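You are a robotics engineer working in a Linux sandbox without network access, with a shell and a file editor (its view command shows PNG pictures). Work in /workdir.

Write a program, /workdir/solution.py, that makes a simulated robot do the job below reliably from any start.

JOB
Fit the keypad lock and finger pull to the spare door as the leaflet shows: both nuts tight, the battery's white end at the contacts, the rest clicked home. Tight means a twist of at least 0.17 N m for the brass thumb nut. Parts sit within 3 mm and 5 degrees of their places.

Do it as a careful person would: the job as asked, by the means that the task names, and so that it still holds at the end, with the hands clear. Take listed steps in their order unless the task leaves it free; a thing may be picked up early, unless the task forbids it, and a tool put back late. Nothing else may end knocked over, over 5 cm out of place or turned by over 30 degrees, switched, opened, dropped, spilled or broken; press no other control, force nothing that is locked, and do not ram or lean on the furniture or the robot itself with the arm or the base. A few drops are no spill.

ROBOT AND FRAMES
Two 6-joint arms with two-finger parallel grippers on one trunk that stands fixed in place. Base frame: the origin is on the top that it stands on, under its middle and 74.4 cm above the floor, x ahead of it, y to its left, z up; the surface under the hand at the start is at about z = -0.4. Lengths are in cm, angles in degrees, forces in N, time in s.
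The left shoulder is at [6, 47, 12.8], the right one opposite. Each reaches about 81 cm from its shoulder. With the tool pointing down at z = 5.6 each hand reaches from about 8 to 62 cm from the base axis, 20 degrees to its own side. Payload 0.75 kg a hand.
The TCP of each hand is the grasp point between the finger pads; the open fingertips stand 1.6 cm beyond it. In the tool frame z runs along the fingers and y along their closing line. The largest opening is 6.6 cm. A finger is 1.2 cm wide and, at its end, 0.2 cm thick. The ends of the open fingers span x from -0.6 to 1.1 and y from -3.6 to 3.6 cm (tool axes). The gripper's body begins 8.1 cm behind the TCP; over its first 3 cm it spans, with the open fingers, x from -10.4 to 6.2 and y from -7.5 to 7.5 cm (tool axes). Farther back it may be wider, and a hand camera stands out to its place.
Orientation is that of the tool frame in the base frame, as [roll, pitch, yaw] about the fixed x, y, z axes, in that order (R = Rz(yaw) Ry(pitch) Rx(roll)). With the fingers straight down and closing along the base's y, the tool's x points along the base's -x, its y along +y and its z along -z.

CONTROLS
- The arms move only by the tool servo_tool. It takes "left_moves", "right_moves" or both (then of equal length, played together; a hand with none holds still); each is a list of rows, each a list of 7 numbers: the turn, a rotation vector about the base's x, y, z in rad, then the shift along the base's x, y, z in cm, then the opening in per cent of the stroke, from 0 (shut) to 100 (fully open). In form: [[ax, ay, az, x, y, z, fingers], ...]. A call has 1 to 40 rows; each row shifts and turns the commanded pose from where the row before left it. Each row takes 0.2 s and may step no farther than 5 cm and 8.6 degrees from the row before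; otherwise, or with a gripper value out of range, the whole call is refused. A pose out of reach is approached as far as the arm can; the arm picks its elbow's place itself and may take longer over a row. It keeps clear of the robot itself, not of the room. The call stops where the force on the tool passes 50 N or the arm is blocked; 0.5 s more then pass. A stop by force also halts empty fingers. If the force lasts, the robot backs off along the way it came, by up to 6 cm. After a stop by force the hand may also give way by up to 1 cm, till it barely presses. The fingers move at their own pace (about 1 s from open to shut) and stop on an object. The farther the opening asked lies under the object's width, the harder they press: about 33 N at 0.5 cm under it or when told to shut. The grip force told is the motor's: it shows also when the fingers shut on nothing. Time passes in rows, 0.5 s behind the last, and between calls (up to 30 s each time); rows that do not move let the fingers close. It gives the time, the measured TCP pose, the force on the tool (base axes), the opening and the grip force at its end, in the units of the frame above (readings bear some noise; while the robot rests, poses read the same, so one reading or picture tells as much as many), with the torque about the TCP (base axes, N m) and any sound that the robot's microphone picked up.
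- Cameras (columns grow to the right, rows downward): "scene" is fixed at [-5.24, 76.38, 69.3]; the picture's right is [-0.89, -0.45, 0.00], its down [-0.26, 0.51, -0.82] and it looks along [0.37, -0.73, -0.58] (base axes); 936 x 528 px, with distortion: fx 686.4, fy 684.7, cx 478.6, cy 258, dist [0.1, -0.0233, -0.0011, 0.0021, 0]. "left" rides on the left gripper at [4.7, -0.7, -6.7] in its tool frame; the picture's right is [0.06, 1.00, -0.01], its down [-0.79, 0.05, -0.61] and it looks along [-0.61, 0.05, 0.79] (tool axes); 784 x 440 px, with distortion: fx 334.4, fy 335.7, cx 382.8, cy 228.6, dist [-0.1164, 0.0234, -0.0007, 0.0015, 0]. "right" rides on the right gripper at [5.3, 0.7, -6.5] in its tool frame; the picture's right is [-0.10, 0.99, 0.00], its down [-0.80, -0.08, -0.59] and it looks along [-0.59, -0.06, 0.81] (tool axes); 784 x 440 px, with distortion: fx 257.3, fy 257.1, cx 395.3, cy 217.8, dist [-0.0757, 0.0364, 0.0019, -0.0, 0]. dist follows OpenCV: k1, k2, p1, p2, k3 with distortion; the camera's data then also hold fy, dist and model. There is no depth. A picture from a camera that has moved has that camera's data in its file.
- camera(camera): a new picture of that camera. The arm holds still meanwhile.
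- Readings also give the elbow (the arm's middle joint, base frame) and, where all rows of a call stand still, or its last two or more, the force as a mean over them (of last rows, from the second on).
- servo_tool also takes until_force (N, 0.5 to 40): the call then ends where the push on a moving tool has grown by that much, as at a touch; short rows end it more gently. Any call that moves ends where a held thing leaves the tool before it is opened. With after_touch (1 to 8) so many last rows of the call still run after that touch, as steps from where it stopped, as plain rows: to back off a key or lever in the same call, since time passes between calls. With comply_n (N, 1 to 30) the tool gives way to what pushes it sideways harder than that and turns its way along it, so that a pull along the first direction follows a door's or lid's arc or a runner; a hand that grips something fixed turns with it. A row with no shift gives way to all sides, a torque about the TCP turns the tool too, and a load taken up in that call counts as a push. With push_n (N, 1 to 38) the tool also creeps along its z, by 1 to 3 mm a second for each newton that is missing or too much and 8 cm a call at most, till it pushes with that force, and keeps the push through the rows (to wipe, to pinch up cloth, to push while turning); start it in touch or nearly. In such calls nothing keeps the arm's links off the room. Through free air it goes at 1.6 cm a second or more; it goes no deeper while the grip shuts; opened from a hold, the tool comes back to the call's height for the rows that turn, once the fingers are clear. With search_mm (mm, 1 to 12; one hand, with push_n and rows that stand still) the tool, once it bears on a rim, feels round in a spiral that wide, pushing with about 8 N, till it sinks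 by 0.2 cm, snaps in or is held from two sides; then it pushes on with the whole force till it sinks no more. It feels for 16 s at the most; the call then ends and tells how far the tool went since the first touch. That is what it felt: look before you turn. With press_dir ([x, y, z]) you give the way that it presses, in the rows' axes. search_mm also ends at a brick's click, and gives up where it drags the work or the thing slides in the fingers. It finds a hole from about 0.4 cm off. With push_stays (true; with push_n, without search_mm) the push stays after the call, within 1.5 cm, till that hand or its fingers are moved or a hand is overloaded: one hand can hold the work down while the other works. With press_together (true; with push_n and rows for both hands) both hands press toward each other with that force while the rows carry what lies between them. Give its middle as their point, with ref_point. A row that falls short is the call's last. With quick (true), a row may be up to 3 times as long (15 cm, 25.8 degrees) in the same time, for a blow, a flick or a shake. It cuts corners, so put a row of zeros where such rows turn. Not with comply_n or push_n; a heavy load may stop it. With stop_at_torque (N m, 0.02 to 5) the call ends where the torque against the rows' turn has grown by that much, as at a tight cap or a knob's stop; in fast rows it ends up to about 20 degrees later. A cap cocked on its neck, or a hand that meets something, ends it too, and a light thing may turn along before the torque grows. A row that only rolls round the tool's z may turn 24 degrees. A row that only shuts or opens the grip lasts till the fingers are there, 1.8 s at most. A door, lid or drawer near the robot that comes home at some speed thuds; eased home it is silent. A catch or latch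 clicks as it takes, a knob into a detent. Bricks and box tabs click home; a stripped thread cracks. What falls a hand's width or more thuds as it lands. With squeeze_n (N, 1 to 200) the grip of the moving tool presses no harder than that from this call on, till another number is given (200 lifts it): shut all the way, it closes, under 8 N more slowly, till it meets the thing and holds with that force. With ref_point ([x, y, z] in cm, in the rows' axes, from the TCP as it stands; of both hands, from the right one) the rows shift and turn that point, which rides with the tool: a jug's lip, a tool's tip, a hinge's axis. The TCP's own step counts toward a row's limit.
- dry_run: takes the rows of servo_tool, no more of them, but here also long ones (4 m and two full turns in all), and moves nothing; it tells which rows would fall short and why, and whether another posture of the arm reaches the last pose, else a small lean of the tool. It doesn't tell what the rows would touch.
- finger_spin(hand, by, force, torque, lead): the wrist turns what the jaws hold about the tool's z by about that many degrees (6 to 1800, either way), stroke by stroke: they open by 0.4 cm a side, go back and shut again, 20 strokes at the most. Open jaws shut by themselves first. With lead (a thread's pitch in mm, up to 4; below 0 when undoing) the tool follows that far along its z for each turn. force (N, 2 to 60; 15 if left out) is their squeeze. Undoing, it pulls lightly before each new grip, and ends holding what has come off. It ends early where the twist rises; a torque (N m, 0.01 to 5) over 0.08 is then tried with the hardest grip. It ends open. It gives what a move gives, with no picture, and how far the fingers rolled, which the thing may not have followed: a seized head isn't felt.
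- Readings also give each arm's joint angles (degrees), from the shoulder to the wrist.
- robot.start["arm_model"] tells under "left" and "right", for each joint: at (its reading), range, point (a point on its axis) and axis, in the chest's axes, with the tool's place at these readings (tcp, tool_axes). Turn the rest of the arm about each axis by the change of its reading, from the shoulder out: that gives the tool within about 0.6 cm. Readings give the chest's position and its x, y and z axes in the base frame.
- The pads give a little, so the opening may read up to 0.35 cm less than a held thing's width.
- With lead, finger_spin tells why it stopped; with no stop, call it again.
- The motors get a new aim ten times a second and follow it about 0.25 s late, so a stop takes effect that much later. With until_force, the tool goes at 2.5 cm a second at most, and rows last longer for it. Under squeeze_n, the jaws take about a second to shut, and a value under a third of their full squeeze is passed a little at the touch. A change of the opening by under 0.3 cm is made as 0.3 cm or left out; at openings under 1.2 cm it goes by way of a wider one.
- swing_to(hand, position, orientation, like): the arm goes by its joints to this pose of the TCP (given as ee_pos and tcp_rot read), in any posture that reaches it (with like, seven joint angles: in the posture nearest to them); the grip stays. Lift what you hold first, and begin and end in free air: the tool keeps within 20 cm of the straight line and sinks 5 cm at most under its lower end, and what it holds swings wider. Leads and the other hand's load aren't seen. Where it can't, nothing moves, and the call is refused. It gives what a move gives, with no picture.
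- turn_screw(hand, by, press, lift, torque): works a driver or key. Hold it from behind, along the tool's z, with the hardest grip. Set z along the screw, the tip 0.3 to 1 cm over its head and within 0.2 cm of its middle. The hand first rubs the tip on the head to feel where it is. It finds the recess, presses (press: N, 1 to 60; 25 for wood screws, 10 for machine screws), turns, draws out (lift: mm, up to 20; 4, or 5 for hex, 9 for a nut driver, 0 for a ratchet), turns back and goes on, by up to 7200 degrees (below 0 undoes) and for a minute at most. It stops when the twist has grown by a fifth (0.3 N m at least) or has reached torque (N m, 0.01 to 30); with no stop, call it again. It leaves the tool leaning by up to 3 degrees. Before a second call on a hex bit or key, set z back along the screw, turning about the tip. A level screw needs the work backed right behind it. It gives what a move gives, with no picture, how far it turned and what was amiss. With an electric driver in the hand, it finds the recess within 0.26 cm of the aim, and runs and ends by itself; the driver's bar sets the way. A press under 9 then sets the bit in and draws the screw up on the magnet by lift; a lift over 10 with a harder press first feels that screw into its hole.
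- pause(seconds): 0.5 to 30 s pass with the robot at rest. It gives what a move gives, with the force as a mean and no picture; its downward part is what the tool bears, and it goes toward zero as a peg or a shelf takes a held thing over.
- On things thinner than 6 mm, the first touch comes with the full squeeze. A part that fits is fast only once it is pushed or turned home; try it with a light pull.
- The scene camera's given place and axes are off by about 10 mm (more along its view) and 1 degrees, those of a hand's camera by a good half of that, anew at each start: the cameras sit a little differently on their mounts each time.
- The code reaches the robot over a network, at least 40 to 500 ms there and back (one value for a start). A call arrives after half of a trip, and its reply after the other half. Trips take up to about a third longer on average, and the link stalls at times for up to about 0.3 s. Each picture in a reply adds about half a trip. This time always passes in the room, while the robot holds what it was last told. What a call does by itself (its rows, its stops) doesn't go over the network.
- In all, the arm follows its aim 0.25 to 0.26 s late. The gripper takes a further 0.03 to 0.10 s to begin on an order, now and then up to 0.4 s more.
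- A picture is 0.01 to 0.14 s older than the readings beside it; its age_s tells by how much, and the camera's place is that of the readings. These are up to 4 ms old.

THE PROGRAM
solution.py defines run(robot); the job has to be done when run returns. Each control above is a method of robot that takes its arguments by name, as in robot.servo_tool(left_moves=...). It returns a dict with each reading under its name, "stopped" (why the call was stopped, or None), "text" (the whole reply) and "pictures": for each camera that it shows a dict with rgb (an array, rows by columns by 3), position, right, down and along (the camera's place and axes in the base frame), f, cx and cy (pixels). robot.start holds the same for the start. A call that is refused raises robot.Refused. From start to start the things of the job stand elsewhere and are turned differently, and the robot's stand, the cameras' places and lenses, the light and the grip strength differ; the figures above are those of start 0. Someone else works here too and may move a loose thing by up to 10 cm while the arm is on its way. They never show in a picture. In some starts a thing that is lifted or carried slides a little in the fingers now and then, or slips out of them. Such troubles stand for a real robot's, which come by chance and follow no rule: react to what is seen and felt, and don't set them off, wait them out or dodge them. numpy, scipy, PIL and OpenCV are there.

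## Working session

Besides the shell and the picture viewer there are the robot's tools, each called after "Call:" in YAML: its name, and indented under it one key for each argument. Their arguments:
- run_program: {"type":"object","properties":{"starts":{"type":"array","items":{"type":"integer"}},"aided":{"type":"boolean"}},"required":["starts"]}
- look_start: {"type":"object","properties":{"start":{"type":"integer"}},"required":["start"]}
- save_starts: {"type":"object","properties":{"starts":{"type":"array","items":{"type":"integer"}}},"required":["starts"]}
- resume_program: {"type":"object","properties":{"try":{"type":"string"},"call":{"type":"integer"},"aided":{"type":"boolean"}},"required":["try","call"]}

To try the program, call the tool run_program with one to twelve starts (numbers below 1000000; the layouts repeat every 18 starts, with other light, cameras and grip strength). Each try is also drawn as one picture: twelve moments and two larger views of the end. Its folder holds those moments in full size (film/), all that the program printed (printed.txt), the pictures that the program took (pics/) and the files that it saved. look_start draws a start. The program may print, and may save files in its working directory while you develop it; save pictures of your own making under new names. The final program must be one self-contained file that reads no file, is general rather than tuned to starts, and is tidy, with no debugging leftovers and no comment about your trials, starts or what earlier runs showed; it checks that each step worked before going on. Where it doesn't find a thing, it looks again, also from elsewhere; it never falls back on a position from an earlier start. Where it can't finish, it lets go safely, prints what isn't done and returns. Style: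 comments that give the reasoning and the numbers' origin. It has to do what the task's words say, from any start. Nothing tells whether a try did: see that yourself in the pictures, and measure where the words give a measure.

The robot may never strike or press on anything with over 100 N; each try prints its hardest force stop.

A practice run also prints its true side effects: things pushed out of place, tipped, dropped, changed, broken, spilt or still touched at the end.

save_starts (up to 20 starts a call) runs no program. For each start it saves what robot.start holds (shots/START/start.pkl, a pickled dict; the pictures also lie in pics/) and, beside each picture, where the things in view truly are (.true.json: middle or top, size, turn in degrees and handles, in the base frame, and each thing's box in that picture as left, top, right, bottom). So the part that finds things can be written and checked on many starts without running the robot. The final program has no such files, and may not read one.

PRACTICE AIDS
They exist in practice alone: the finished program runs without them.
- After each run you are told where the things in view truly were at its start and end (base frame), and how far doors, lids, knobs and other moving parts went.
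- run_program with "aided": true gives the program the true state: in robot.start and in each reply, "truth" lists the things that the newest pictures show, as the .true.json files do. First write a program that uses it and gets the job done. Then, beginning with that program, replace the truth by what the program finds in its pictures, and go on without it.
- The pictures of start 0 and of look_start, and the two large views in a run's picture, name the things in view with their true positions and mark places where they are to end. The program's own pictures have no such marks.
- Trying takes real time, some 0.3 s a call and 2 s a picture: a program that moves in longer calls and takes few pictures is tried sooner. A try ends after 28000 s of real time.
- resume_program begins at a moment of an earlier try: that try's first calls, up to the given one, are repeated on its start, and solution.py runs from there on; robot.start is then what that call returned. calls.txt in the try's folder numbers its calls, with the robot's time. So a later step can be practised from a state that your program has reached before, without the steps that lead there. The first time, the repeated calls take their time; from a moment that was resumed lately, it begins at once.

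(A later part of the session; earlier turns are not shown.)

```bash
cd /workdir && cat src/e_motion.py src/f_plan.py
```

```text
# ------------------------------------------------------------------------------------------
# Moving. Rows are relative and friction holds each joint up to a degree off its aim, so every
# move starts from the reading and is checked by the reading. Poses here are the tool's true ones.
# ------------------------------------------------------------------------------------------

STROKE = 6.6
# A joint that is nudged sticks and then jumps; one that comes the same way each time, slowing
# down, stops alike to a tenth of a degree. The run-up is about twice each joint's dead band.
RUN_UP = np.array([2.0, -4.0, -3.0, 1.8, 1.8, 2.2]) * DEG
RUN_UP_COURSE = (0.5, 1, 1, 0.6, 0.38, 0.25, 0.17, 0.1, 0.05, 0, 0)
STIFFNESS = np.array([65, 238, 238, 73, 72, 20]) * 100.0  # N cm for each rad off a joint's aim


class Setback(Exception):
    """A step went wrong, and is worth another try."""


class Impasse(Exception):
    """The job cannot go on."""


class Arm:
    def __init__(self, robot, world, hand):
        self.robot, self.world, self.hand = robot, world, hand
        self.opening = STROKE
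        # The shape in the fingers, its pose in the tool's frame, and its width.
        self.held = self.grip = self.held_width = None
        self.read(robot.start)
        self.aim = self.reading  # the commanded pose, reckoned since the hand was last free
        self.heard = ""
        picture = robot.start["pictures"].get(hand) or robot.camera(camera=hand)["pictures"][hand]
        axes = np.column_stack([picture["right"], picture["down"], picture["along"]])
        self.stated_mount = inv(self.reading) @ pose(rot(rotvec(axes)), picture["position"])

    def read(self, reply):
        hand, self.reply = self.hand, reply
        turn = Rotation.from_euler("xyz", reply[hand + "_tcp_rot"], degrees=True).as_matrix()
        self.width = reply[hand + "_gripper_width"]
        self.force = np.array(reply.get(hand + "_mean force", reply[hand + "_wrist_force"]))
        # Joints and pose come rounded; taken together they are finer than either.
        q = np.delete(reply[hand + "_joint angles"], 2) * DEG
        miss = to_twist(inv(forward(hand, q)[0]) @ pose(turn, reply[hand + "_ee_pos"]))
        grain = np.array([0.03 * DEG] * 3 + [0.008] * 3)
        table = np.vstack([jacobian(hand, q) / grain[:, None], np.eye(6) / (0.05 * DEG)])
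        self.q = q + np.linalg.lstsq(table, np.r_[miss / grain, np.zeros(6)], rcond=None)[0]
        self.reading = forward(hand, self.q)[0]

    @property
    def tool(self):
        return self.world.tool(self.hand, self.q)

    def joints(self, tool):
        q = self.world.joints(self.hand, tool)
        if q is None:
            raise Setback(f"the {self.hand} arm cannot reach {tool[:3, 3].round()}")
        return q

    def rows(self, poses, longest=(8 * DEG, 4.5)):
        opening = float(np.clip(100 * self.opening / STROKE, 0, 100))
        rows = []
        for before, after in zip(poses, poses[1:]):
            step = np.r_[rotvec(after[:3, :3] @ before[:3, :3].T), after[:3, 3] - before[:3, 3]]
            parts = int(max(norm(step.reshape(2, 3)) / longest)) + 1
            rows += [[*(step / parts).tolist(), opening]] * parts
        return rows

    def can_reach(self, tool):
        """Asks the robot whether its own body leaves room for this pose and for a run-up to it."""
        goal = self.world.joints(self.hand, tool)
        if goal is None:
            return False
        poses = self.course(self.q, goal + RUN_UP, 0)[::-5][::-1][1:]
        poses += [forward(self.hand, goal + share * RUN_UP)[0] for share in (1, -0.2)]
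        rows = self.rows([self.reading] + poses, (np.pi, 100))
        text = self.robot.dry_run(**{self.hand + "_moves": rows})["text"]
        short = re.findall(r"\d+", text.partition("(")[0])
        return "robot's body" not in text or int(short[-1]) < len(rows) - 1

    def send(self, poses, **options):
        """Shifts the arm's aim as from each of these readings to the next. Tells why it stopped."""
        rows = self.rows(poses)
        self.aim = pose(poses[-1][:3, :3] @ poses[0][:3, :3].T @ self.aim[:3, :3],
                        self.aim[:3, 3] + poses[-1][:3, 3] - poses[0][:3, 3])
        for first in range(0, len(rows), 40):
            moves = {self.hand + "_moves": rows[first:first + 40]}
            self.read(self.robot.servo_tool(**moves, **options))
            self.heard += str(self.reply.get("heard", ""))
            why = self.reply["stopped"] or ("out of reach" in self.reply["text"] and "out of reach")
            if why:
                self.aim = self.reading
            if self.held and abs(self.width - self.held_width) > 0.3:
                self.lose_hold()
            if why:
                return why
        return None

    def lose_hold(self):
        shape, self.held = self.held, None
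        self.world.lost[shape] = self.tool @ self.grip
        LOG("   SLIP", shape.name, self.held_width, self.width, (self.tool @ self.grip)[:3, 3])  # dev
        raise Setback(f"the {shape.name} has slipped from the fingers")

    def move_freely(self, poses):
        why = self.send(poses)
        self.aim = self.reading
        if why:
            raise Setback(f"the {self.hand} arm was stopped: {why}")

    def relax(self):
        """Takes the aim back to where the hand is, so that it no longer presses."""
        self.send([self.aim, self.reading, self.reading])

    def press(self, point, forces):
        """Bears on a point of the tool with these forces in turn.

        An aim that merely lies deeper would also push outward, half as hard; so each joint is
        wound up by just the torque that the force needs.
        """
        local = np.array(forces) @ self.tool[:3, :3]
        torques = np.c_[np.cross(point, local), local] @ jacobian(self.hand, self.q)
        return self.send([self.aim] + [forward(self.hand, q)[0] for q in self.q + torques / STIFFNESS])

    def set_fingers(self, opening, **options):
        self.opening = opening
        self.send([self.reading] * 3, **options)

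    def shift(self, by, step=0.5, **options):
        count = int(norm(np.array(by)) / step) + 1
        return self.send([at(*np.array(by) * share) for share in np.linspace(0, 1, count + 1)],
                         **options)

    def roll(self, angle, shift=(0, 0, 0), **options):
        shares = np.linspace(0, 1, int(abs(angle) / (7 * DEG)) + 2)
        return self.send([pose(rot(self.reading[:3, 2] * angle * share), np.multiply(shift, share))
                          for share in shares], **options)

    def line(self, tool, step=1.5):
        goal = forward(self.hand, self.joints(tool))[0]
        twist = to_twist(inv(self.reading) @ goal)
        count = int(max(norm(twist[3:]), norm(twist[:3]) / (4 * DEG)) / step) + 1
        self.move_freely([self.reading @ from_twist(twist * share)
                          for share in np.linspace(0, 1, count + 1)])

    def within_reach(self, reading):
        """The same pose, drawn in toward the shoulder as far as the arm's length asks."""
        wrist = reading[:3, 3] - HAND * reading[:3, 2] - SHOULDER[self.hand]
        excess = norm(wrist[:2]) - np.sqrt(max(60.2**2 - wrist[2]**2, 1))
        return at(*(-max(excess, 0) * unit(wrist[:2]))) @ reading

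    def rise(self, height, step=1.0):
        """Straight up until the TCP is at least at this height."""
        for _ in range(5):
            missing = height - self.tool[2, 3]
            if missing < 0.1:
                return
            lifts = np.linspace(0, missing + 0.8, int(missing / step) + 3)
            self.send([self.within_reach(at(z=lift) @ self.reading) for lift in lifts])
        raise Setback(f"the {self.hand} hand is held down")

    def course(self, start, end, height):
        """Readings from one posture to another by the joints, with the TCP no lower than height."""
        ends = [forward(self.hand, q)[0] for q in (start, end)]
        count = int(max(norm(ends[1][:3, 3] - ends[0][:3, 3]) / 2.5,
                        abs(end - start).max() / (6 * DEG))) + 3
        heights = [max(height, self.world.tool(self.hand, q)[2, 3]) for q in (start, end)]
        out = []
        for share in (1 - np.cos(np.linspace(0, np.pi, count + 1))) / 2:
            q = start + share * (end - start)
            lift = np.interp(share, (0, 1), heights) - self.world.tool(self.hand, q)[2, 3]
            out.append(self.within_reach(at(z=lift) @ forward(self.hand, q)[0]))
        return out

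    def settle(self, tool, miss_of, tries):
        """Repeats a run-up from above until miss_of(the tool's pose) is under 1; tells that miss."""
        goal = self.joints(tool)
        run_up = RUN_UP * [1, 1, -1 if goal[2] < 25 * DEG else 1, 1, 1, 1]  # keep the elbow bent
        aim, biases = self.q, []
        for _ in range(tries):
            # The first landing tells what to allow for; later ones are averaged against scatter.
            before, aim = aim, goal - (np.mean(biases[1:] or biases, axis=0) if biases else 0)
            course = [before] + [aim + run_up * share for share in RUN_UP_COURSE]
            self.move_freely([forward(self.hand, q)[0] for q in course])
            biases.append(self.q - aim)
            if miss_of(self.tool) < 1:
                break
        LOG("   settle", len(biases), round(miss_of(self.tool), 2))  # dev
        return miss_of(self.tool)

    def view(self):
        self.read(self.robot.pause(seconds=0.5))  # the joints creep a little after a move
        picture = self.robot.camera(camera=self.hand)["pictures"][self.hand]
        holding = [(self.held, self.grip)] if self.held else []
        view = View(self.hand, picture, self.q, self.width, holding)
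        if self.hand in self.world.mounts:
            view.blot_fingers(self.world.mounts[self.hand])
        VIEW(view)  # dev
        return view


# ------------------------------------------------------------------------------------------
# Planning: where there is room for the hand, and how a thing can be taken.
# ------------------------------------------------------------------------------------------

# The robot's own mast and the feet of its arms, in the base frame.
ROBOT_SOLIDS = [(disc(12.5, sides=12), -2, 6), (disc(9, sides=12), 6, 12), (disc(4.5, sides=12), 12, 90)]
for _y in (47, -47):
    ROBOT_SOLIDS += [(rect(30, 21, 1, _y), -2, 2), (disc(14, 6, _y, 12), 0, 18), (rect(16, 12, -8, _y), 0, 9)]
# The leaflet leans back behind the door; as a stair, in the door's frame.
LEAFLET_SOLIDS = [(rect(20, 66, 30 + 0.55 * z, 14), z - 4, z) for z in range(0, 28, 4)]
# One finger's cross-sections (z, least x, greatest x, thickness), and the corners of the body.
FINGER_SECTIONS = np.array([[-8, -3.3, 2.5, 4.2], [-4, -2.2, 2.0, 3.3], [-2.4, -1.6, 1.65, 2.1],
                            [-0.9, -1.1, 1.35, 1.3], [TIP, -0.4, 0.95, 0.25]])
BODY_POINTS = np.array([[x, side * y, z] for side in (1, -1) for z in (-8.1, -11, -15)
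                        for x, y in ((-10.4, 0), (-10.4, 3), (-7, 4), (-3.5, 5), (-3.5, 7.5), (0, 7.5),
                                     (3.5, 7.5), (5, 5), (6.5, 2.5), (6.5, 0))] + [[6.5, 0, -5]])


@lru_cache
def hand_points(opening):
    z = np.r_[np.arange(TIP, -3, -0.4), np.arange(-3.5, -8, -1)]
    low, high, thick = (np.interp(z, FINGER_SECTIONS[:, 0], column) for column in FINGER_SECTIONS.T[1:])
    return np.vstack([np.c_[x, side * (opening / 2 + y), z] for side in (1, -1)
                      for x in (low, (low + high) / 2, high) for y in (thick, thick / 4)] + [BODY_POINTS])


class Room:
    """All that stands in the way, as convex bodies in the base frame."""

    def __init__(self, world, ignore=()):
        # The bench counts as a little lower than it is, for the fingertips have to go down to it.
        groups = [(np.eye(4), ROBOT_SOLIDS), (world.bench.pose, [(rect(300, 300), -50, -0.7)])]
        groups += [(spot.pose, spot.shape.solids) for spot in world.present if spot not in ignore]
        if world.door:
            groups.append((world.door.pose, LEAFLET_SOLIDS))
        planes, self.firsts = [], []
        for T, solids in groups:
            for polygon, low, high in solids:
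                normals = walls(polygon)[1]
                sides = np.c_[normals, 0 * normals[:, 0], -(polygon * normals).sum(1)]
                self.firsts.append(len(planes))
                planes += list(np.vstack([sides, [0, 0, 1, -high], [0, 0, -1, low]]) @ inv(T))
        self.planes = np.array(planes)

    def gap(self, points):
        """No more than the least distance from the points to any body; below 0 inside one."""
        beyond = self.planes[:, :3] @ points.T + self.planes[:, 3:]
        return np.maximum.reduceat(beyond, self.firsts).min()


class Grasp(NamedTuple):
    tool: np.ndarray  # the tool's pose in the thing's frame
    width: float  # the thing's width there
    opening: float  # of the fingers as they come down
    fits: bool  # whether the thing can be fitted in this grasp, or only moved
    cost: float


# Where a thing may be held: x, y, its width there, the fingertips' height, the tool's turns, and
# a cost. From MOVE_ONLY on, the hold will not do to fit the thing. A width of nought is a hole
# that the shut fingers can drag it by.
ACROSS, ALONG, SQUARE, ROUND = (0, 180), (90, 270), (0, 90, 180, 270), tuple(range(0, 360, 15))
MOVE_ONLY = 3
HOLDS = {
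    PULL: [(0, 0, 3.2, 1.1, ACROSS, 0)] + [(0, y, 0.68, 1.0, ACROSS, 3) for y in (-1.24, 1.24)]
          + [(x, 0, 3.2, 0.9, ACROSS, 3 + abs(x) / 2) for x in (-2, 2, -4, 4)]
          + [(x, 0, 0.77, 1.2, ALONG, 6) for x in (-4.7, 4.7)],
    PLATE: [(Plate.SPINDLE_X, 0, 0.69, 2.4, turns, cost) for turns, cost in ((ALONG, 0), (ACROSS, 1))]
           + [(x, 0, 5.6, 0.1, ACROSS, 4 + abs(x) / 2) for x in (0, -4, 4, -7, 7)],
    NUT: [(0, 0, 2.5, 0.45, ROUND, 0)],
    BATTERY: [(-0.2, 0, 2.6, 0.7, ACROSS, 0), (-0.2, 0, 4.6, 0.4, ALONG, 4)]
             + [(x, 0, 2.6, 0.4, ACROSS, 3 + abs(x)) for x in (-1.1, 0.7, -1.8, 1.5)],
    COVER: [(0, 0, 5.6, 1.2, ACROSS, 0), (-3.45, 0, 0, 2.3, ROUND[::3], 13)]
           + [(x, 0, 5.6, 1.2, ACROSS, 5 + abs(x) / 3) for x in (-3, 3, -7, 7)],
    KNOB: [(0, 0, 3.1, 0.9, ROUND[::3], 0)],
    KEY: [(0, 0, 0.6, 2.1, ACROSS, 0), (0, 0, 2.4, 2.1, ALONG, 0)],
    STAND: [(0, 0, 4.4, 0.4, SQUARE, 0)],
}
PAD_X = 0.15  # the pads' middle lies a little to this side of the tool's axis


@lru_cache
def grasps(shape):
    """All grasps, the plainest first. Leaning the tool lengthens its reach and clears edges."""
    out = []
    for x, y, width, tips, turns, cost in HOLDS[shape]:
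        for turn, lean, spare in product(turns, (0, 12, -12, 24, -24, 36, 48), (1.6, 0.9)):
            if width or lean == 0:
                # The pivot is 0.6 cm up the pads; the lower corner of the tip keeps its height.
                tilt = pose(rot([0, -lean * DEG, 0]), 0) @ DOWN @ at(-PAD_X, 0, 0.6 - TIP)
                lowest = place(tilt, [[-0.15, 0, TIP], [0.9, 0, TIP]])[:, 2].min()
                out.append(Grasp(at(x, y, tips - lowest, turn * DEG) @ tilt, width,
                                 min(width + spare, STROKE) if width else 0,
                                 cost < MOVE_ONLY and abs(lean) <= 24,
                                 cost + abs(lean) / 8 + (spare < 1)))
    return sorted(out, key=lambda grasp: grasp.cost)


def strain(hand, tool):
    """How awkward a pose is for an arm; infinite where there is no room for a run-up to it."""
    q = inverse(hand, tool)
    spare = np.array([5, 8, 16, 60, 125, 8]) * DEG  # also keeps elbow and wrist from stretching
    if q is None or any(q < JOINT_LOW + spare) or any(q > JOINT_HIGH - 6 * DEG):
        return np.inf
    return (q[5] / 2)**2 + q[3]**2 + max(0, 40 - q[2] / DEG) / 8


def grasp_cost(room, hand, T, grasp):
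    """The cost of this grasp on a thing at T; infinite without reach or room for it."""
    tool = T @ grasp.tool
    cost = grasp.cost + max(strain(hand, tool), strain(hand, tool @ at(z=-3)))
    if cost == np.inf:
        return cost
    gap = min(room.gap(place(tool, hand_points(grasp.opening))), room.gap(place(tool, BODY_POINTS)) - 1)
    return cost + 6 * max(0, 0.7 - gap) if gap > 0.1 else np.inf


def way_out(room, hand, shape, T, grasp):
    """The shortest slide after which a thing can be lifted; None if there is none."""
    points = place(T, shape_points(shape))
    grown = points + np.c_[unit(points[:, :2] - T[:2, 3]) * 0.3, 0 * points[:, 0]]
    column = np.vstack([grown + lift * UP for lift in (0.6, 1.8, 3)])

    def can_lift(slide):
        return grasp.width or any(grasp_cost(room, hand, at(*slide) @ T, other) < 4
                                  for other in grasps(shape) if other.fits)

    if room.gap(column) > 0.2 and grasp.width:
        return np.zeros(3)
    # The spindle and the contacts may rest against the door's edge, and the pull fills the gap
    # under it: so only what is lower than that gap, or well higher, has to keep clear.
    heights = points[:, 2] - T[2, 3]
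    sliding = np.vstack([points[(heights < 1.9) | (heights > 2.4)],
                         place(T @ grasp.tool, hand_points(grasp.opening))])
    least = min(room.gap(sliding) - 0.03, 0.25)
    ways = [np.array([np.cos(angle), np.sin(angle), 0]) for angle in np.arange(24) * 15 * DEG]
    for distance in np.arange(1, 16.0):
        ways = [way for way in ways if room.gap(sliding + distance * way) > least
                and strain(hand, at(*distance * way) @ T @ grasp.tool) < np.inf]
        gaps = [room.gap(column + distance * way) for way in ways]
        for i in np.argsort(gaps)[::-1]:
            if gaps[i] > 0.7 and can_lift(distance * ways[i]):
                return distance * ways[i]
    return None
```

```bash
cd /workdir && cat src/g_hands.py
```

```text
# ------------------------------------------------------------------------------------------
# Handling: looking, travelling, taking and putting down.
# ------------------------------------------------------------------------------------------

PARK = (28, 38, 30, 0)
# For the left hand, mirrored for the right: x, y, z, turn, opening. Together these show the
# bench on that side and the door, and the fingers at several openings.
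SURVEY = ((28, 38, 30, 0, 0), (42, 30, 30, 0, 0), (30, 26, 30, -60, STROKE), (26, 16, 28, -15, 4),
          (16, 24, 30, -40, STROKE), (2, 24, 30, 0, 2), (32, 38, 28, -90, 0), (24, 30, 30, 45, 0))
# How a thing may lie after a fall, as turns from upright in degrees.
FACES = [(0, 0, 0), (90, 0, 0), (-90, 0, 0), (180, 0, 0)]
LEANS = [(25, 0, 0), (-25, 0, 0), (0, 18, 0), (0, -18, 0), (55, 0, 0)]
KIT = (COVER, PULL, PLATE, STAND, BATTERY, NUT, NUT, KNOB)  # the plainest to see come first


class Hands:
    def __init__(self, robot):
        self.world = World()
        self.arms = {hand: Arm(robot, self.world, hand) for hand in SIDE}
        self.fitted = []  # the spots of the parts that are on the door for good
        _D.job = self  # dev

    def go_high(self, arm, x, y, z, turn):
        side = SIDE[arm.hand]
        self.travel(arm, at(x, y * side, z, turn * side * DEG) @ DOWN)

    def park(self, arm):
        if norm(arm.tool[:3, 3] * [1, SIDE[arm.hand], 1] - PARK[:3]) > 6:
            self.go_high(arm, *PARK)

    def make_way_for(self, arm):
        """The arms do not keep clear of each other by themselves."""
        for other in self.arms.values():
            if other is not arm:
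                self.park(other)

    def travel(self, arm, tool):
        """Up, across and down. It crosses as low as is clear, so a slipping part falls little."""
        room, goal = Room(self.world), arm.joints(tool)
        points = hand_points(max(arm.opening, arm.width))
        if arm.held:
            points = np.vstack([points, place(arm.grip, shape_points(arm.held))])
        lowest = min(arm.tool[2, 3], tool[2, 3])
        inward = inverse(arm.hand, at(24, 26 * SIDE[arm.hand], 16, -45 * DEG * SIDE[arm.hand]) @ DOWN)
        error = arm.tool @ inv(arm.reading)
        best = -np.inf, None, None
        for stops, height in product(([goal], [inward, goal]), np.arange(lowest, max(lowest, 20) + 1, 1.5)):
            course = [reading for start, end in zip([arm.q] + stops, stops)
                      for reading in arm.course(start, end, height)]
            gap = min(room.gap(place(error @ reading, points)) for reading in course[1:-1])
            if gap > best[0] + 0.2:
                best = gap, height, course
            if gap > 2.5:
                break
        _, height, course = best
        if best[0] < 1: LOG("   tight travel", best[0], height)  # dev
        arm.rise(height - 0.5)
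        arm.move_freely([arm.reading] + course[1:])
        if miss(tool, [1.5] * 3, 3 * DEG, arm.tool) > 1:
            arm.line(tool)

    def overview(self, arm):
        self.make_way_for(arm)
        views = []
        for *where, opening in SURVEY:
            self.go_high(arm, *where)
            if abs(opening - arm.opening) > 0.1:
                arm.set_fingers(opening)
            views.append(arm.view())
        return views

    def survey(self):
        world, views = self.world, []
        for arm in self.arms.values():
            self.park(arm)
        for hand, arm in self.arms.items():
            own = self.overview(arm)
            fit = find_mount([view for view in own if view.width > 1.5], arm.stated_mount)
            if fit.share < 0.6:
                raise Setback(f"the {hand} camera does not show its fingers")
            world.mounts[hand] = inv(fit.pose)
            for view in own:
                view.blot_fingers(world.mounts[hand])
            views += own
        if not world.find_door(views):
            raise Setback("the door was not found")
        LOG("door", world.door.value, world.bench.value[2], len(world.sightings))  # dev
        for shape in KIT:
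            found = world.candidates(shape, views, world.bench.pose @ at(30), 52)
            found = [(support, T) for support, T in found if self.plausible(shape, T)]
            LOG(shape.name, [(round(s, 2), T[:2, 3]) for s, T in found[:2]], TRUTH(shape, found[0][1]))  # dev
            if found:
                self.note(shape, world.bench, found[0][1])

    def note(self, shape, parent, T, height_doubt=0.02):
        """Enters a loose thing. The key is taken to be where its stand is, until it is fitted."""
        if shape is STAND and KEY not in [spot.shape for spot in self.fitted]:
            for key in self.loose(KEY):
                self.world.remove(key)
            self.note(KEY, parent, T @ at(z=Stand.KEY_FOOT))
        return self.world.add(shape, parent, T, (2, 2, height_doubt, 0.5))

    def loose(self, *shapes):
        return [spot for spot in self.world.present if spot.shape in shapes and spot not in self.fitted]

    def mates(self, shape):
        """The spots that are in the same place as this shape, and so do not hide or block it."""
        return self.loose(KEY, STAND) if shape in (KEY, STAND) else []

    def plausible(self, shape, T, ignore=()):
        """Whether a thing could lie there: within reach and not inside another."""
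        middle = place(T, [0, 0, 0.7])
        return (min(norm(middle - shoulder) for shoulder in SHOULDER.values()) < 76
                and Room(self.world, ignore).gap(middle[None]) > 0)

    def look(self, arm):
        """Takes a picture and learns from the held part, the door and the fitted parts in it."""
        world, view = self.world, arm.view()
        if arm.held:
            self.check_grip(arm, view)
        for spot in [world.door] + self.fitted:
            fit = world.sight(view, spot)
            if fit.share > 0.7 and fit.count > 15:
                world.record(view, spot, fit)
            if fit.count > 5 and fit.share < 0.8: LOG("   weak", spot.shape.name, fit.count, fit.share)  # dev
        world.solve(view)
        _D.views[-1]["camera"] = world.camera(view)  # dev
        return view

    def check_grip(self, arm, view):
        """Measures how the part sits in the fingers: it may have slid, or tipped about their line."""
        if abs(arm.width - arm.held_width) > 0.3:
            arm.lose_hold()
        axes = abs(arm.grip[:3, :3].T)
        round_one = arm.held in (NUT, KNOB)
        doubt = np.r_[axes @ [1, 3, 6 if round_one else 1] * DEG, axes @ [0.1, 0.04, 0.15]]
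        best = None
        for drop, tip in product((0, 0.4, 0.8, -0.4), (0, 8, -8)):
            start = at(z=-drop) @ arm.tool @ pose(rot([0, tip * DEG, 0]), UP) @ at(z=-1) @ arm.grip
            fit = self.world.fit([view], arm.held, start, doubt, WIDE_REACHES[2:], arm.held)
            if best is None or fit.share > best.share + 0.08:
                best = fit
            if best.share > 0.85:
                break
        grip = self.world.mounts[arm.hand] @ best.pose
        LOG("   grip", best.count, best.share, "change", TW(at(z=-1) @ grip @ inv(arm.grip) @ at(z=1)))  # dev
        if best.share > 0.55:
            arm.grip = grip
            view.holding = [(arm.held, grip)]

    def spot_again(self, view, spot, radius):
        """Seeks a loose thing round where it was; gives its new spot, or None."""
        world, shape = self.world, spot.shape
        mates = [spot] + self.mates(shape)
        centre = at(z=spot.guess[2] - spot.value[2]) @ spot.level
        starts = [centre @ spot.tilt]
        for _, T in world.candidates(shape, [view], centre, radius, mates)[:4]:
            if self.plausible(shape, T, mates):
                starts.append(named_like(shape, T, centre))
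        doubt = [0.7 * DEG] * 2 + [0.2, 0.5, 0.5, 0.15]
        fits = [world.fit([view], shape, T, doubt, own=spot) for T in starts]
        LOG("   again", shape.name, [(f.count, round(f.share, 2)) for f in fits])  # dev
        fit, T = max(zip(fits, starts), key=lambda pair: pair[0].merit)
        if fit.share < 0.6 or fit.count < 20:
            return None
        world.remove(spot)
        spot = self.note(shape, spot.parent, T, spot.doubt[2])
        world.record(view, spot, fit)
        world.solve(view, 3)
        return spot

    def lose(self, spot):
        self.world.remove(spot)
        self.world.lost[spot.shape] = spot.pose
        raise Setback(f"the {spot.shape.name} is no longer where it was")

    def views_of(self, point, distance):
        """Three pictures of a place from different sides, with the nearer hand."""
        arm = min(self.arms.values(), key=lambda arm: norm(point - SHOULDER[arm.hand]))
        self.make_way_for(arm)
        arm.opening = STROKE
        x, y, _ = point - SHOULDER[arm.hand]
        return [self.lookout(arm, at(*point, np.arctan2(y, x) + turn * DEG) @ DOWN, distance)
                for turn in (-70, 0, 70)]

    def levels(self, point, radius):
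        """The heights that a thing could be lying at round this point."""
        door = self.world.door.pose
        beyond = (abs(place(inv(door), point)[:2] - Door.leaf.mean(0)) - np.ptp(Door.leaf, axis=0) / 2).max()
        heights = [self.world.bench.pose[2, 3]] * (beyond > -radius) + [door[2, 3]] * (beyond < radius)
        return heights + [spot.pose[2, 3] + spot.shape.TOP for spot in self.fitted
                          if spot.shape in (PLATE, COVER) and norm(spot.pose[:2, 3] - point[:2]) < radius + 8][-1:]

    def guesses(self, shape, views, point, radius, tips):
        """Likely poses of a thing on any level, tipped by any of these turns; the best first."""
        found, mates = [], self.mates(shape)
        for height, tip in product(self.levels(point, radius), tips):
            lying = Tipped(shape, rot(np.multiply(tip, DEG))) if any(tip) else shape
            inner = lying.inner if any(tip) else np.eye(4)
            foot = Stand.KEY_FOOT if lying is KEY else 0
            each = self.world.candidates(lying, views, at(*point[:2], height + foot), radius, mates)
            found += [(support, T @ inner) for support, T in each[:8]
                      if self.plausible(shape, T @ inner, mates)][:2]
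        return [T for _, T in sorted(found, key=lambda item: -item[0])]

    def leads(self, shape, last):
        """Places worth a close look: where the thing was last, then what ever wider views show."""
        if last is not None:
            point = np.r_[last[:2, 3], max(self.levels(last[:3, 3], 1))]
            yield point
            wide = self.guesses(shape, self.views_of(point, 22), point, 18, FACES)
            yield from apart([T[:3, 3] for T in wide], 2)
        for arm in self.arms.values():
            middle = np.array([28, 20 * SIDE[arm.hand], 0])
            wide = self.guesses(shape, self.overview(arm), middle, 40, FACES[:2])
            yield from apart([T[:3, 3] for T in wide], 3)

    def search(self, shape):
        """Finds a thing that has fallen, was moved or was never seen, however it lies."""
        world = self.world
        last = world.lost.get(shape)
        for point in self.leads(shape, last):
            views = self.views_of(point, 9 + 0.7 * radius_of(shape))
            starts = self.guesses(shape, views, point, 7, FACES + LEANS)[:16]
            fits = [world.fit(views, shape, T, [0.15] * 3 + [0.7] * 3, WIDE_REACHES) for T in starts]
            fits.sort(key=lambda fit: -fit.merit)
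            LOG("   search", shape.name, point, [(f.count, round(f.share, 2), round(tilt_of(world.camera(views[0]) @ f.pose) / DEG)) for f in fits[:6]])  # dev
            for fit in fits:
                T = world.camera(views[0]) @ fit.pose
                if fit.share > 0.6 and fit.count > 50 and self.plausible(shape, T, self.mates(shape)):
                    LOG("   found", T[:3, 3], TRUTH(shape, T))  # dev
                    world.lost.pop(shape, None)
                    parent = world.door if T[2, 3] > world.door.pose[2, 3] - 2 else world.bench
                    if tilt_of(T) < 4 * DEG:
                        T = named_like(shape, at(*T[:3, 3], yaw_of(T)), T if last is None else last)
                    return self.note(shape, parent, T, 0.1)
        raise Impasse(f"the {shape.name} was not found")

    def locate(self, shape):
        spots = self.loose(shape)
        return spots[-1] if spots and shape not in self.world.lost else self.search(shape)

    def lookout(self, arm, tool, distance):
        """Goes back from this pose along the camera's line of sight, or as near that as it can."""
        room = Room(self.world)
        for turn, lean, back in product((0, 30, -30, 60, -60, 120, -120), (0, 10, 20, 30), (0.45, 0.2, 0)):
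            T = (tool @ at(yaw=turn * DEG) @ pose(rot([0, -lean * DEG, 0]), 0)
                 @ at(back * distance, 0, -distance))
            if (strain(arm.hand, T) < np.inf and room.gap(place(T, hand_points(STROKE))) > 1.5
                    and arm.can_reach(T)):
                self.travel(arm, T)
                return self.look(arm)
        raise Setback(f"there is no room to look at {tool[:3, 3].round()}")

    def take(self, arm, spot, grasp):
        """Takes a thing whose spot was just checked, and slides it out from under the door."""
        world, shape = self.world, spot.shape
        room = Room(world, [spot])
        # Hover with the tips just over the thing, or as much higher as the run-up needs.
        hover = 1.2 if shape is PLATE and grasp.width > 1 else 2.2
        points = hand_points(grasp.opening)
        while hover < 6:
            q = arm.joints(spot.pose @ grasp.tool @ at(z=-hover))
            if min(room.gap(place(world.tool(arm.hand, q + share * RUN_UP), points))
                   for share in (0, 0.25, 0.5, 1)) > 0.6:
                break
            hover += 0.7
        arm.opening = grasp.opening
        arm.line(spot.pose @ grasp.tool @ at(z=-hover - 1.5))
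        for tolerance in (0.4, 0.1, 0.1):
            goal = spot.pose @ grasp.tool @ at(z=-hover)
            miss_of = partial(miss, goal, [tolerance, 1.5 * tolerance, 0.5], 1.5 * DEG)
            if miss_of(arm.tool) < 1:
                break
            arm.settle(goal, miss_of, 5)
            view = self.look(arm)
            fit = world.sight(view, spot, WIDE_REACHES[2:])
            LOG("   hover", fit.count, fit.share, TW(inv(spot.pose) @ world.camera(view) @ fit.pose))  # dev
            if fit.share < 0.55:
                self.lose(spot)
            world.record(view, spot, fit)
            world.solve(view)
        goal = spot.pose @ grasp.tool
        for _ in range(3):
            way = (inv(arm.tool) @ goal)[2, 3]
            if way > 0.08:
                arm.shift(goal[:3, 2] * way, 0.35)
        LOG("   at grasp", TW(inv(goal) @ arm.tool), arm.force, TRUTH(shape, spot.pose))  # dev
        if miss(goal, [0.6, 0.6, 0.4], 5 * DEG, arm.tool) > 1:
            arm.shift(-goal[:3, 2] * (hover + 3))
            raise Setback(f"the fingers did not get round the {shape.name}")
        arm.set_fingers(0)
        LOG("   shut", arm.width, TW(inv(goal) @ arm.tool), arm.force)  # dev
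        if grasp.width and not -0.5 < arm.width - grasp.width < 0.45:
            arm.set_fingers(grasp.opening)
            arm.shift(-goal[:3, 2] * (hover + 3))
            raise Setback(f"the fingers missed the {shape.name}")
        # The pads centre the thing between them, and square it to them.
        off = to_twist(inv(goal) @ arm.tool) * [0, 1, shape in (NUT, KNOB), 1, 0, 1]
        arm.held, arm.held_width = shape, arm.width
        arm.grip = inv(grasp.tool @ from_twist(off))
        for taken in [spot] + (self.loose(KEY) if shape is STAND else []):
            world.remove(taken)

    def let_go(self, arm, spare=1.0):
        arm.held = None
        arm.set_fingers(min(arm.width + spare, STROKE))
        arm.shift(-arm.tool[:3, 2] * 2)
        arm.rise(arm.tool[2, 3] + 2.5)

    def put(self, arm, parent, T):
        """Sets the held thing down at about this pose."""
        shape = arm.held
        self.travel(arm, at(z=3) @ T @ inv(arm.grip))
        self.look(arm)
        goal = at(z=0.7) @ T @ inv(arm.grip)
        arm.settle(goal, partial(miss, goal, [0.4, 0.4, 0.4], 1.5 * DEG), 3)
        arm.shift([0, 0, T[2, 3] - (arm.tool @ arm.grip)[2, 3] - 0.3], 0.25)
        rest = arm.tool @ arm.grip
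        LOG("   put", TW(inv(T) @ rest), arm.force)  # dev
        spot = self.note(shape, parent, at(*rest[:2, 3], T[2, 3], yaw_of(rest)))
        self.let_go(arm, 1.4)
        return spot


def named_like(shape, T, other):
    """Of the turns in which a thing at T looks the same, the one nearest to another pose."""
    turn = yaw_of(other) - yaw_of(T)
    return T @ at(yaw=turn - (wrap(turn, shape.period) if shape.period else 0))


def apart(points, count):
    """The first few of these points that lie well away from each other."""
    out = []
    for point in points:
        if all(norm(point[:2] - other[:2]) > 5 for other in out):
            out.append(point)
    return out[:count]


def miss(goal, shift, turn, T):
    """How far a pose is from the goal, as a multiple of the tolerances along and about its axes."""
    twist = to_twist(inv(goal) @ T)
    return max(norm(twist[3:] / shift), abs(twist[:3] / turn).max())
```

```bash
cd /workdir && cat src/h_job.py
```

```text
# ------------------------------------------------------------------------------------------
# The job, in the leaflet's order.
# ------------------------------------------------------------------------------------------


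class Seat(NamedTuple):
    """Where a part goes. Heights are those of the part above its final place."""
    parent: Spot
    local: np.ndarray  # the part's final pose on the parent
    mouth: float  # the height at which a part that is off to one side is stopped
    clear: float  # the height from which it is free to move sideways
    rest: float = 0  # the height down to which the fingers can bring it
    thumb: tuple = None  # if it clicks home: a point on it where a fingertip may press

    @property
    def pose(self):
        return self.parent.pose @ self.local


PLAY = 0.08  # about half of what the lead-ins of the kit's parts take up
# The aims of successive tries, round where the seat is seen.
NUDGES = 0.13 * np.array([(0, 0), (0, 0), (1, 0), (-1, 0), (0, 1), (0, -1), (2, 0), (-2, 0)])
PUSHES = (10, 17, 24, 30, 35, 40)  # N; a catch takes 32 at most, and the arm stops at 50
SWING = 38 * DEG  # to each side; farther round, a finger meets the spindle or the contacts
TIGHT = 0.17 + 0.12 + 0.09  # N m: what is asked, the most that the wrist's friction reads, a margin


class Job(Hands):
    def __init__(self, robot):
        super().__init__(robot)
        self.stand_home = None  # where the key's stand belongs, while it is away from there

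    def attempt(self, step, *arguments):
        """Does a step, and after a setback backs off and does it anew."""
        for _ in range(8):
            try:
                return step(*arguments)
            except Setback as setback:
                why = str(setback)
                print(f"Trying again: {why}.")
                LOG("  !!", why)  # dev
                self.back_off()
        raise Impasse(why)

    def back_off(self):
        """Frees both hands. A part that one of them still holds is set down on the door."""
        for arm in self.arms.values():
            try:
                arm.relax()
                if not arm.held and arm.width > arm.opening + 0.2:
                    self.let_go(arm)
                arm.rise(min(arm.tool[2, 3] + 4, self.world.bench.pose[2, 3] + 18), 0.5)
                if arm.held:
                    self.put(arm, self.world.door, self.relay_pose(arm))
            except Setback as why:
                print(f"While backing off, {why}.")
                LOG("  !!! backing off", why)  # dev

    def choose(self, spot, goals):
        """The arm and grasp to take a thing with, and whether they also bring it to a goal."""
        room, choices = Room(self.world, [spot] + self.mates(spot.shape)), []
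        for arm, grasp in product(self.arms.values(), grasps(spot.shape)):
            cost = grasp_cost(room, arm.hand, spot.pose, grasp)
            if cost < np.inf:
                there = min(strain(arm.hand, at(z=4) @ T @ grasp.tool) for T in goals)
                direct = grasp.fits and there < np.inf
                detour = 20 if spot.parent is self.world.door else 7
                choices.append((cost + (there + grasp.cost if direct else detour), arm, grasp, direct))
        for _, arm, grasp, direct in sorted(choices, key=lambda choice: choice[0]):
            slide = self.slide_for(arm, spot, grasp)
            if slide is not None and arm.can_reach(spot.pose @ grasp.tool):
                return arm, grasp, direct
        raise Impasse(f"no hand can get the {spot.shape.name} out from where it lies")

    def slide_for(self, arm, spot, grasp):
        if spot.shape is KEY or spot.parent is self.world.door:
            return np.zeros(3)
        room = Room(self.world, [spot] + self.mates(spot.shape))
        return way_out(room, arm.hand, spot.shape, spot.pose, grasp)

    def relay_pose(self, arm):
        """A free place on the door that both arms reach."""
        world, room, choices = self.world, Room(self.world), []
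        points = shape_points(arm.held)
        for x, y, turn in product((-14, -12, -10), range(-16, 10, 2), range(0, 360, 30)):
            local = at(x, y, 0, turn * DEG)
            T = world.door.pose @ local
            cost = strain(arm.hand, at(z=3) @ T @ inv(arm.grip))
            cost += max(norm(T[:2, 3] - shoulder[:2]) for shoulder in SHOULDER.values()) / 2
            if cost < np.inf and place(local, points)[:, 0].min() > -16.5:
                choices.append((cost, T))
        around = np.vstack([points * [1.2, 1.5, 1] + 0.1 * UP, np.c_[disc(8), np.full(24, 0.15)],
                            place(inv(arm.grip), BODY_POINTS) - 2 * UP])
        for _, T in sorted(choices, key=lambda choice: choice[0]):
            if room.gap(place(T, around)) > 0.1:
                return T
        raise Impasse("there is no free place on the door")

    def fetch(self, shape, goals):
        """Ends with the thing lifted, in a hand that can bring it to one of these poses."""
        for _ in range(8):
            spot = self.locate(shape)
            arm, grasp, direct = self.choose(spot, goals)
            LOG(" fetch", shape.name, arm.hand, direct, spot.pose[:3, 3], TW(grasp.tool @ DOWN))  # dev
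            if shape is KEY and not direct:
                # The key cannot stand by itself, so it changes hands together with its stand.
                spot = self.locate(STAND)
                arm, grasp, _ = self.choose(spot, [self.world.door.pose @ at(-12)])
            if self.pick_up(arm, spot, grasp):
                if direct:
                    return arm
                self.put(arm, self.world.door, self.relay_pose(arm))
        raise Setback(f"the {shape.name} could not be brought within reach")

    def pick_up(self, arm, spot, grasp):
        """Lifts a thing. False if it turns out to lie otherwise, or was only dragged clear."""
        world, shape, was = self.world, spot.shape, spot.pose
        self.make_way_for(arm)
        arm.opening = STROKE
        view = self.lookout(arm, was @ grasp.tool, 7 + 0.65 * radius_of(shape))
        spot = self.spot_again(view, spot, 2.5) or self.spot_again(view, spot, 13) or self.lose(spot)
        room = Room(world, [spot] + self.mates(shape))
        slide = self.slide_for(arm, spot, grasp)
        if (miss(was, [1.5] * 3, 15 * DEG, spot.pose) > 1 or slide is None
                or grasp_cost(room, arm.hand, spot.pose, grasp) == np.inf):
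            return False
        self.take(arm, spot, grasp)
        if shape is STAND and self.stand_home is None:
            self.stand_home = spot.level
        if slide.any():
            start = arm.tool
            arm.shift(slide + 0.5 * unit(slide), 0.6)
            moved = arm.tool[:3, 3] - start[:3, 3]
            LOG("   slid", slide, moved, arm.force)  # dev
            if not grasp.width or moved @ unit(slide) < norm(slide) - 0.7:
                self.note(shape, spot.parent, at(*moved[:2]) @ spot.pose)
                arm.relax()
                self.let_go(arm, grasp.opening - arm.width)
                return False
        arm.rise(arm.tool[2, 3] + 2, 0.5)
        return True

    def fit(self, shape, seat):
        """Brings a part to its seat, presses it home if it clicks, and sees that it sits there."""
        LOG("==", shape.name)  # dev
        turns = np.arange(0, 359, shape.period / DEG) if shape.period else (0, 180, -25, 25, 155, 205)
        seats = [seat._replace(local=seat.local @ at(yaw=turn * DEG)) for turn in turns]
        arm = self.fetch(shape, [each.pose for each in seats])
        seat = min(seats, key=lambda each: strain(arm.hand, at(z=4) @ each.pose @ inv(arm.grip))
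                   + 3 * abs(each.local[0, 1]))
        arm.heard = ""
        self.lower_into(arm, seat)
        clicked = "snap" in arm.heard
        if seat.thumb and not seat.rest and not clicked:
            clicked = self.push_home(arm, arm.grip[:3, 3])
        arm.relax()
        self.let_go(arm)
        spot = self.inspect(arm, shape, seat, clicked)
        if seat.thumb and not clicked:
            self.attempt(self.press_on, spot.pose @ at(*seat.thumb))
            self.world.remove(self.fitted.pop())
            spot = self.inspect(arm, shape, seat, True)
        return spot

    def lower_into(self, arm, seat):
        """Lowers the held part lightly, time and again, until it passes the mouth of its seat."""
        def offset():
            return inv(seat.pose) @ arm.tool @ arm.grip

        def miss_of(tool):
            turn = np.minimum(2 * DEG, [1, 0.15 / radius_of(arm.held), PLAY / radius_of(arm.held)])
            return miss(seat.pose @ hover, [PLAY, PLAY, 0.3], turn, tool @ arm.grip)

        self.travel(arm, at(z=seat.clear + 2.5) @ seat.pose @ inv(arm.grip))
        self.look(arm)
        for nudge in NUDGES:
            hover = at(*nudge, seat.clear + 0.45)
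            for _ in range(3):
                arm.settle(seat.pose @ hover @ inv(arm.grip), miss_of, 4)
                self.look(arm)
                if miss_of(arm.tool) < 1.4:
                    break
            LOG("   above", nudge, TW(offset()), arm.force)  # dev
            arm.shift([0, 0, seat.mouth - 0.5 - offset()[2, 3]], 0.2)
            if offset()[2, 3] < seat.mouth - 0.2:
                arm.shift([0, 0, seat.rest - 0.25 - offset()[2, 3]], 0.2)
            self.look(arm)
            LOG("   down", TW(offset()), "tool", (inv(arm.tool) @ seat.pose)[:3, :3] @ offset()[:3, 3], arm.force, TRUTH(arm.held, arm.tool @ arm.grip))  # dev
            entered = offset()[2, 3] < min(seat.mouth - 0.25, seat.rest + 0.6)
            if "snap" in arm.heard or entered and norm(offset()[:2, 3]) < 0.45:
                return
            arm.relax()
            arm.shift([0, 0, seat.clear + 1.2 - offset()[2, 3]], 0.3)
        raise Setback(f"the {arm.held.name} does not go into its seat")

    def push_home(self, arm, point):
        """Presses ever harder on this point of the tool, until the catch is heard."""
        for force in PUSHES:
            if "snap" in arm.heard or arm.press(point, [[0, 0, 4 - force]] + [[0, 0, -force]] * 4):
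                break
        LOG("   pushed", arm.force, arm.heard)  # dev
        return "snap" in arm.heard

    def reach_onto(self, T, opening, swing=0):
        """Brings a hand's fingertips down to T, leaning outward only as far as its reach asks."""
        choices = []
        for arm, turn, lean in product(self.arms.values(), (0, np.pi), range(0, 15, 2)):
            axis = unit(np.cross(T[:3, 3] - SHOULDER[arm.hand], UP))
            tool = (pose(rot(axis * lean * DEG) @ T[:3, :3], T[:3, 3]) @ at(yaw=turn) @ DOWN
                    @ at(-PAD_X, 0, -TIP))
            cost = max(strain(arm.hand, at(z=1) @ tool @ at(yaw=side * swing)) for side in (-1, 1))
            choices.append((cost + lean, arm, tool))
        _, arm, tool = min(choices, key=lambda choice: choice[0])
        self.make_way_for(arm)
        arm.set_fingers(opening)
        self.travel(arm, tool @ at(z=-4))
        hover = tool @ at(z=-2.2)
        arm.settle(hover, partial(miss, hover, [0.2, 0.15, 0.4], 2 * DEG), 5)
        arm.heard = ""
        arm.shift(tool[:3, 2] * (inv(arm.tool) @ tool)[2, 3], 0.35)
        return arm, tool

    def press_on(self, T):
        arm, _ = self.reach_onto(at(z=-0.2) @ T, 0)
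        clicked = self.push_home(arm, [0.35, 0, TIP])
        arm.relax()
        arm.rise(arm.tool[2, 3] + 4, 0.5)
        if not clicked:
            raise Setback("the part did not click home")

    def inspect(self, arm, shape, seat, clicked):
        """Measures a part on its seat from two sides. One that does not sit there is sought anew."""
        world = self.world
        spot = world.add(shape, seat.parent, seat.pose @ at(z=0.6 * (shape is NUT)), (0.1, 0.1, 0.2, 0.03))
        self.fitted.append(spot)
        self.make_way_for(arm)
        tool = at(*spot.pose[:2, 3], spot.pose[2, 3] + shape.face, yaw_of(arm.tool @ DOWN)) @ DOWN
        arm.opening = STROKE
        views = [self.lookout(arm, tool @ at(yaw=turn * DEG * SIDE[arm.hand]), distance)
                 for distance, turn in ((7, 0), (10, 45))]
        share = max(world.sight(view, spot).share for view in views)
        LOG("  seated", shape.name, share, spot.value - spot.guess, TRUTH(shape, spot.pose))  # dev
        if not clicked and (share < 0.6 or norm((spot.value - spot.guess)[:3]) > 0.5):
            self.lose(self.fitted.pop())
        return spot

    def tighten(self, nut):
        """Runs a nut down in short strokes with a light grip, then draws it tight with a hard one."""
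        opening = 3.4
        arm, tool = self.reach_onto(nut.parent.pose @ at(*nut.value[:2], Plate.TOP + 0.65), opening, SWING)
        for stroke in range(60):
            # The joints creep with every stroke, so the way back also brings the hand into line.
            drift = tool[:3, 3] + PAD_X * tool[:3, 0] - place(arm.tool, [PAD_X / 2, 0, 0])
            arm.roll(-SWING - yaw_of(inv(tool) @ arm.tool), 0.4 * drift)
            arm.set_fingers(0, squeeze_n=18)
            if abs(arm.width - 2.4) > 0.3:
                break
            stopped = arm.roll(SWING - yaw_of(inv(tool) @ arm.tool), stop_at_torque=0.13)
            if stroke % 8 == 0 or stopped: LOG("   stroke", stroke, drift, arm.force, arm.width, self.twist(arm))  # dev
            # The thread is 0.6 cm long, or some 28 strokes; later the pads may only be slipping.
            if (stopped or stroke > 32) and self.draw_tight(arm):
                arm.set_fingers(opening)
                self.let_go(arm, 0)
                return
            arm.set_fingers(opening, squeeze_n=200)
        arm.set_fingers(opening, squeeze_n=200)
        raise Setback("the thumb nut did not come tight")

    def twist(self, arm):
        """The torque against turning clockwise, as a mean of three readings."""
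        moments = [arm.robot.pause(seconds=0.5)[arm.hand + "_moment"] for _ in range(3)]
        return -np.mean(moments, axis=0) @ arm.reading[:3, 2]

    def draw_tight(self, arm):
        """Winds the wrist up in small steps. True once the nut holds against the torque."""
        arm.set_fingers(0, squeeze_n=200)
        for _ in range(20):
            missing = TIGHT - self.twist(arm)
            LOG("   twist", TIGHT - missing, arm.q[5] / DEG)  # dev
            if missing < 0:
                return True
            arm.roll((missing + 0.1) * 100 / STIFFNESS[5])
        return False

    def return_stand(self):
        if self.stand_home is not None:
            LOG("== return stand")  # dev
            self.put(self.fetch(STAND, [self.stand_home]), self.world.bench, self.stand_home)
            self.stand_home = None

    def assemble(self):
        """Does the leaflet's steps, and yields after each."""
        self.attempt(self.survey)
        door = self.world.door
        fit = partial(self.attempt, self.fit)
        # The fingertips meet the door before the pull is down, so it is pressed in afterwards.
        yield fit(PULL, Seat(door, at(z=-1.55), 1.55, 1.55, 0.6, thumb=(0, 0, 0.45)))
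        plate = fit(PLATE, Seat(door, at(0, Door.LOCK_Y), Door.STUD_TOP, Door.STUD_TOP))
        yield plate
        for x in (-Door.STUD_X, Door.STUD_X):
            # A nut drops over the stud's plain tip and rests on the thread, 0.6 cm up.
            nut = fit(NUT, Seat(plate, at(x, 0, Plate.TOP), 1.2, 1.2, 0.6))
            yield self.attempt(self.tighten, nut)
        yield fit(BATTERY, Seat(plate, at(Plate.FRAME_X, 0, Plate.TOP), 0.6, 0.7, thumb=(0, 0, 1.75)))
        yield fit(COVER, Seat(plate, at(z=0.3), 0.7, 1.5, thumb=(-1, 0, Cover.TOP)))
        knob = fit(KNOB, Seat(plate, at(Plate.SPINDLE_X, 0, 3.35), 1.05, 1.05, thumb=(0, 0.6, 2.5)))
        yield knob
        yield fit(KEY, Seat(knob, at(z=1.45), 1.05, 1.2, thumb=(0, 0, 3.85)))
        yield self.attempt(self.return_stand)


STEPS = ("finger pull", "lock plate", "near nut", "far nut", "battery", "keypad cover", "knob", "key",
         "key stand back in its place")


def run(robot):
    job, done = Job(robot), 0
    try:
        for _ in job.assemble():
            done += 1
    except (Impasse, robot.Refused) as why:
        print(f"Stopping: {why}.")
        LOG("  !!!! stop", why)  # dev
    try:
        job.back_off()
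        for arm in job.arms.values():
            job.park(arm)
    except (Setback, Impasse, robot.Refused) as why:
        print(f"The hands could not be parked: {why}.")
    print("Not done: " + ", ".join(STEPS[done:]) + "." if STEPS[done:] else "The lock and the pull are fitted.")
```

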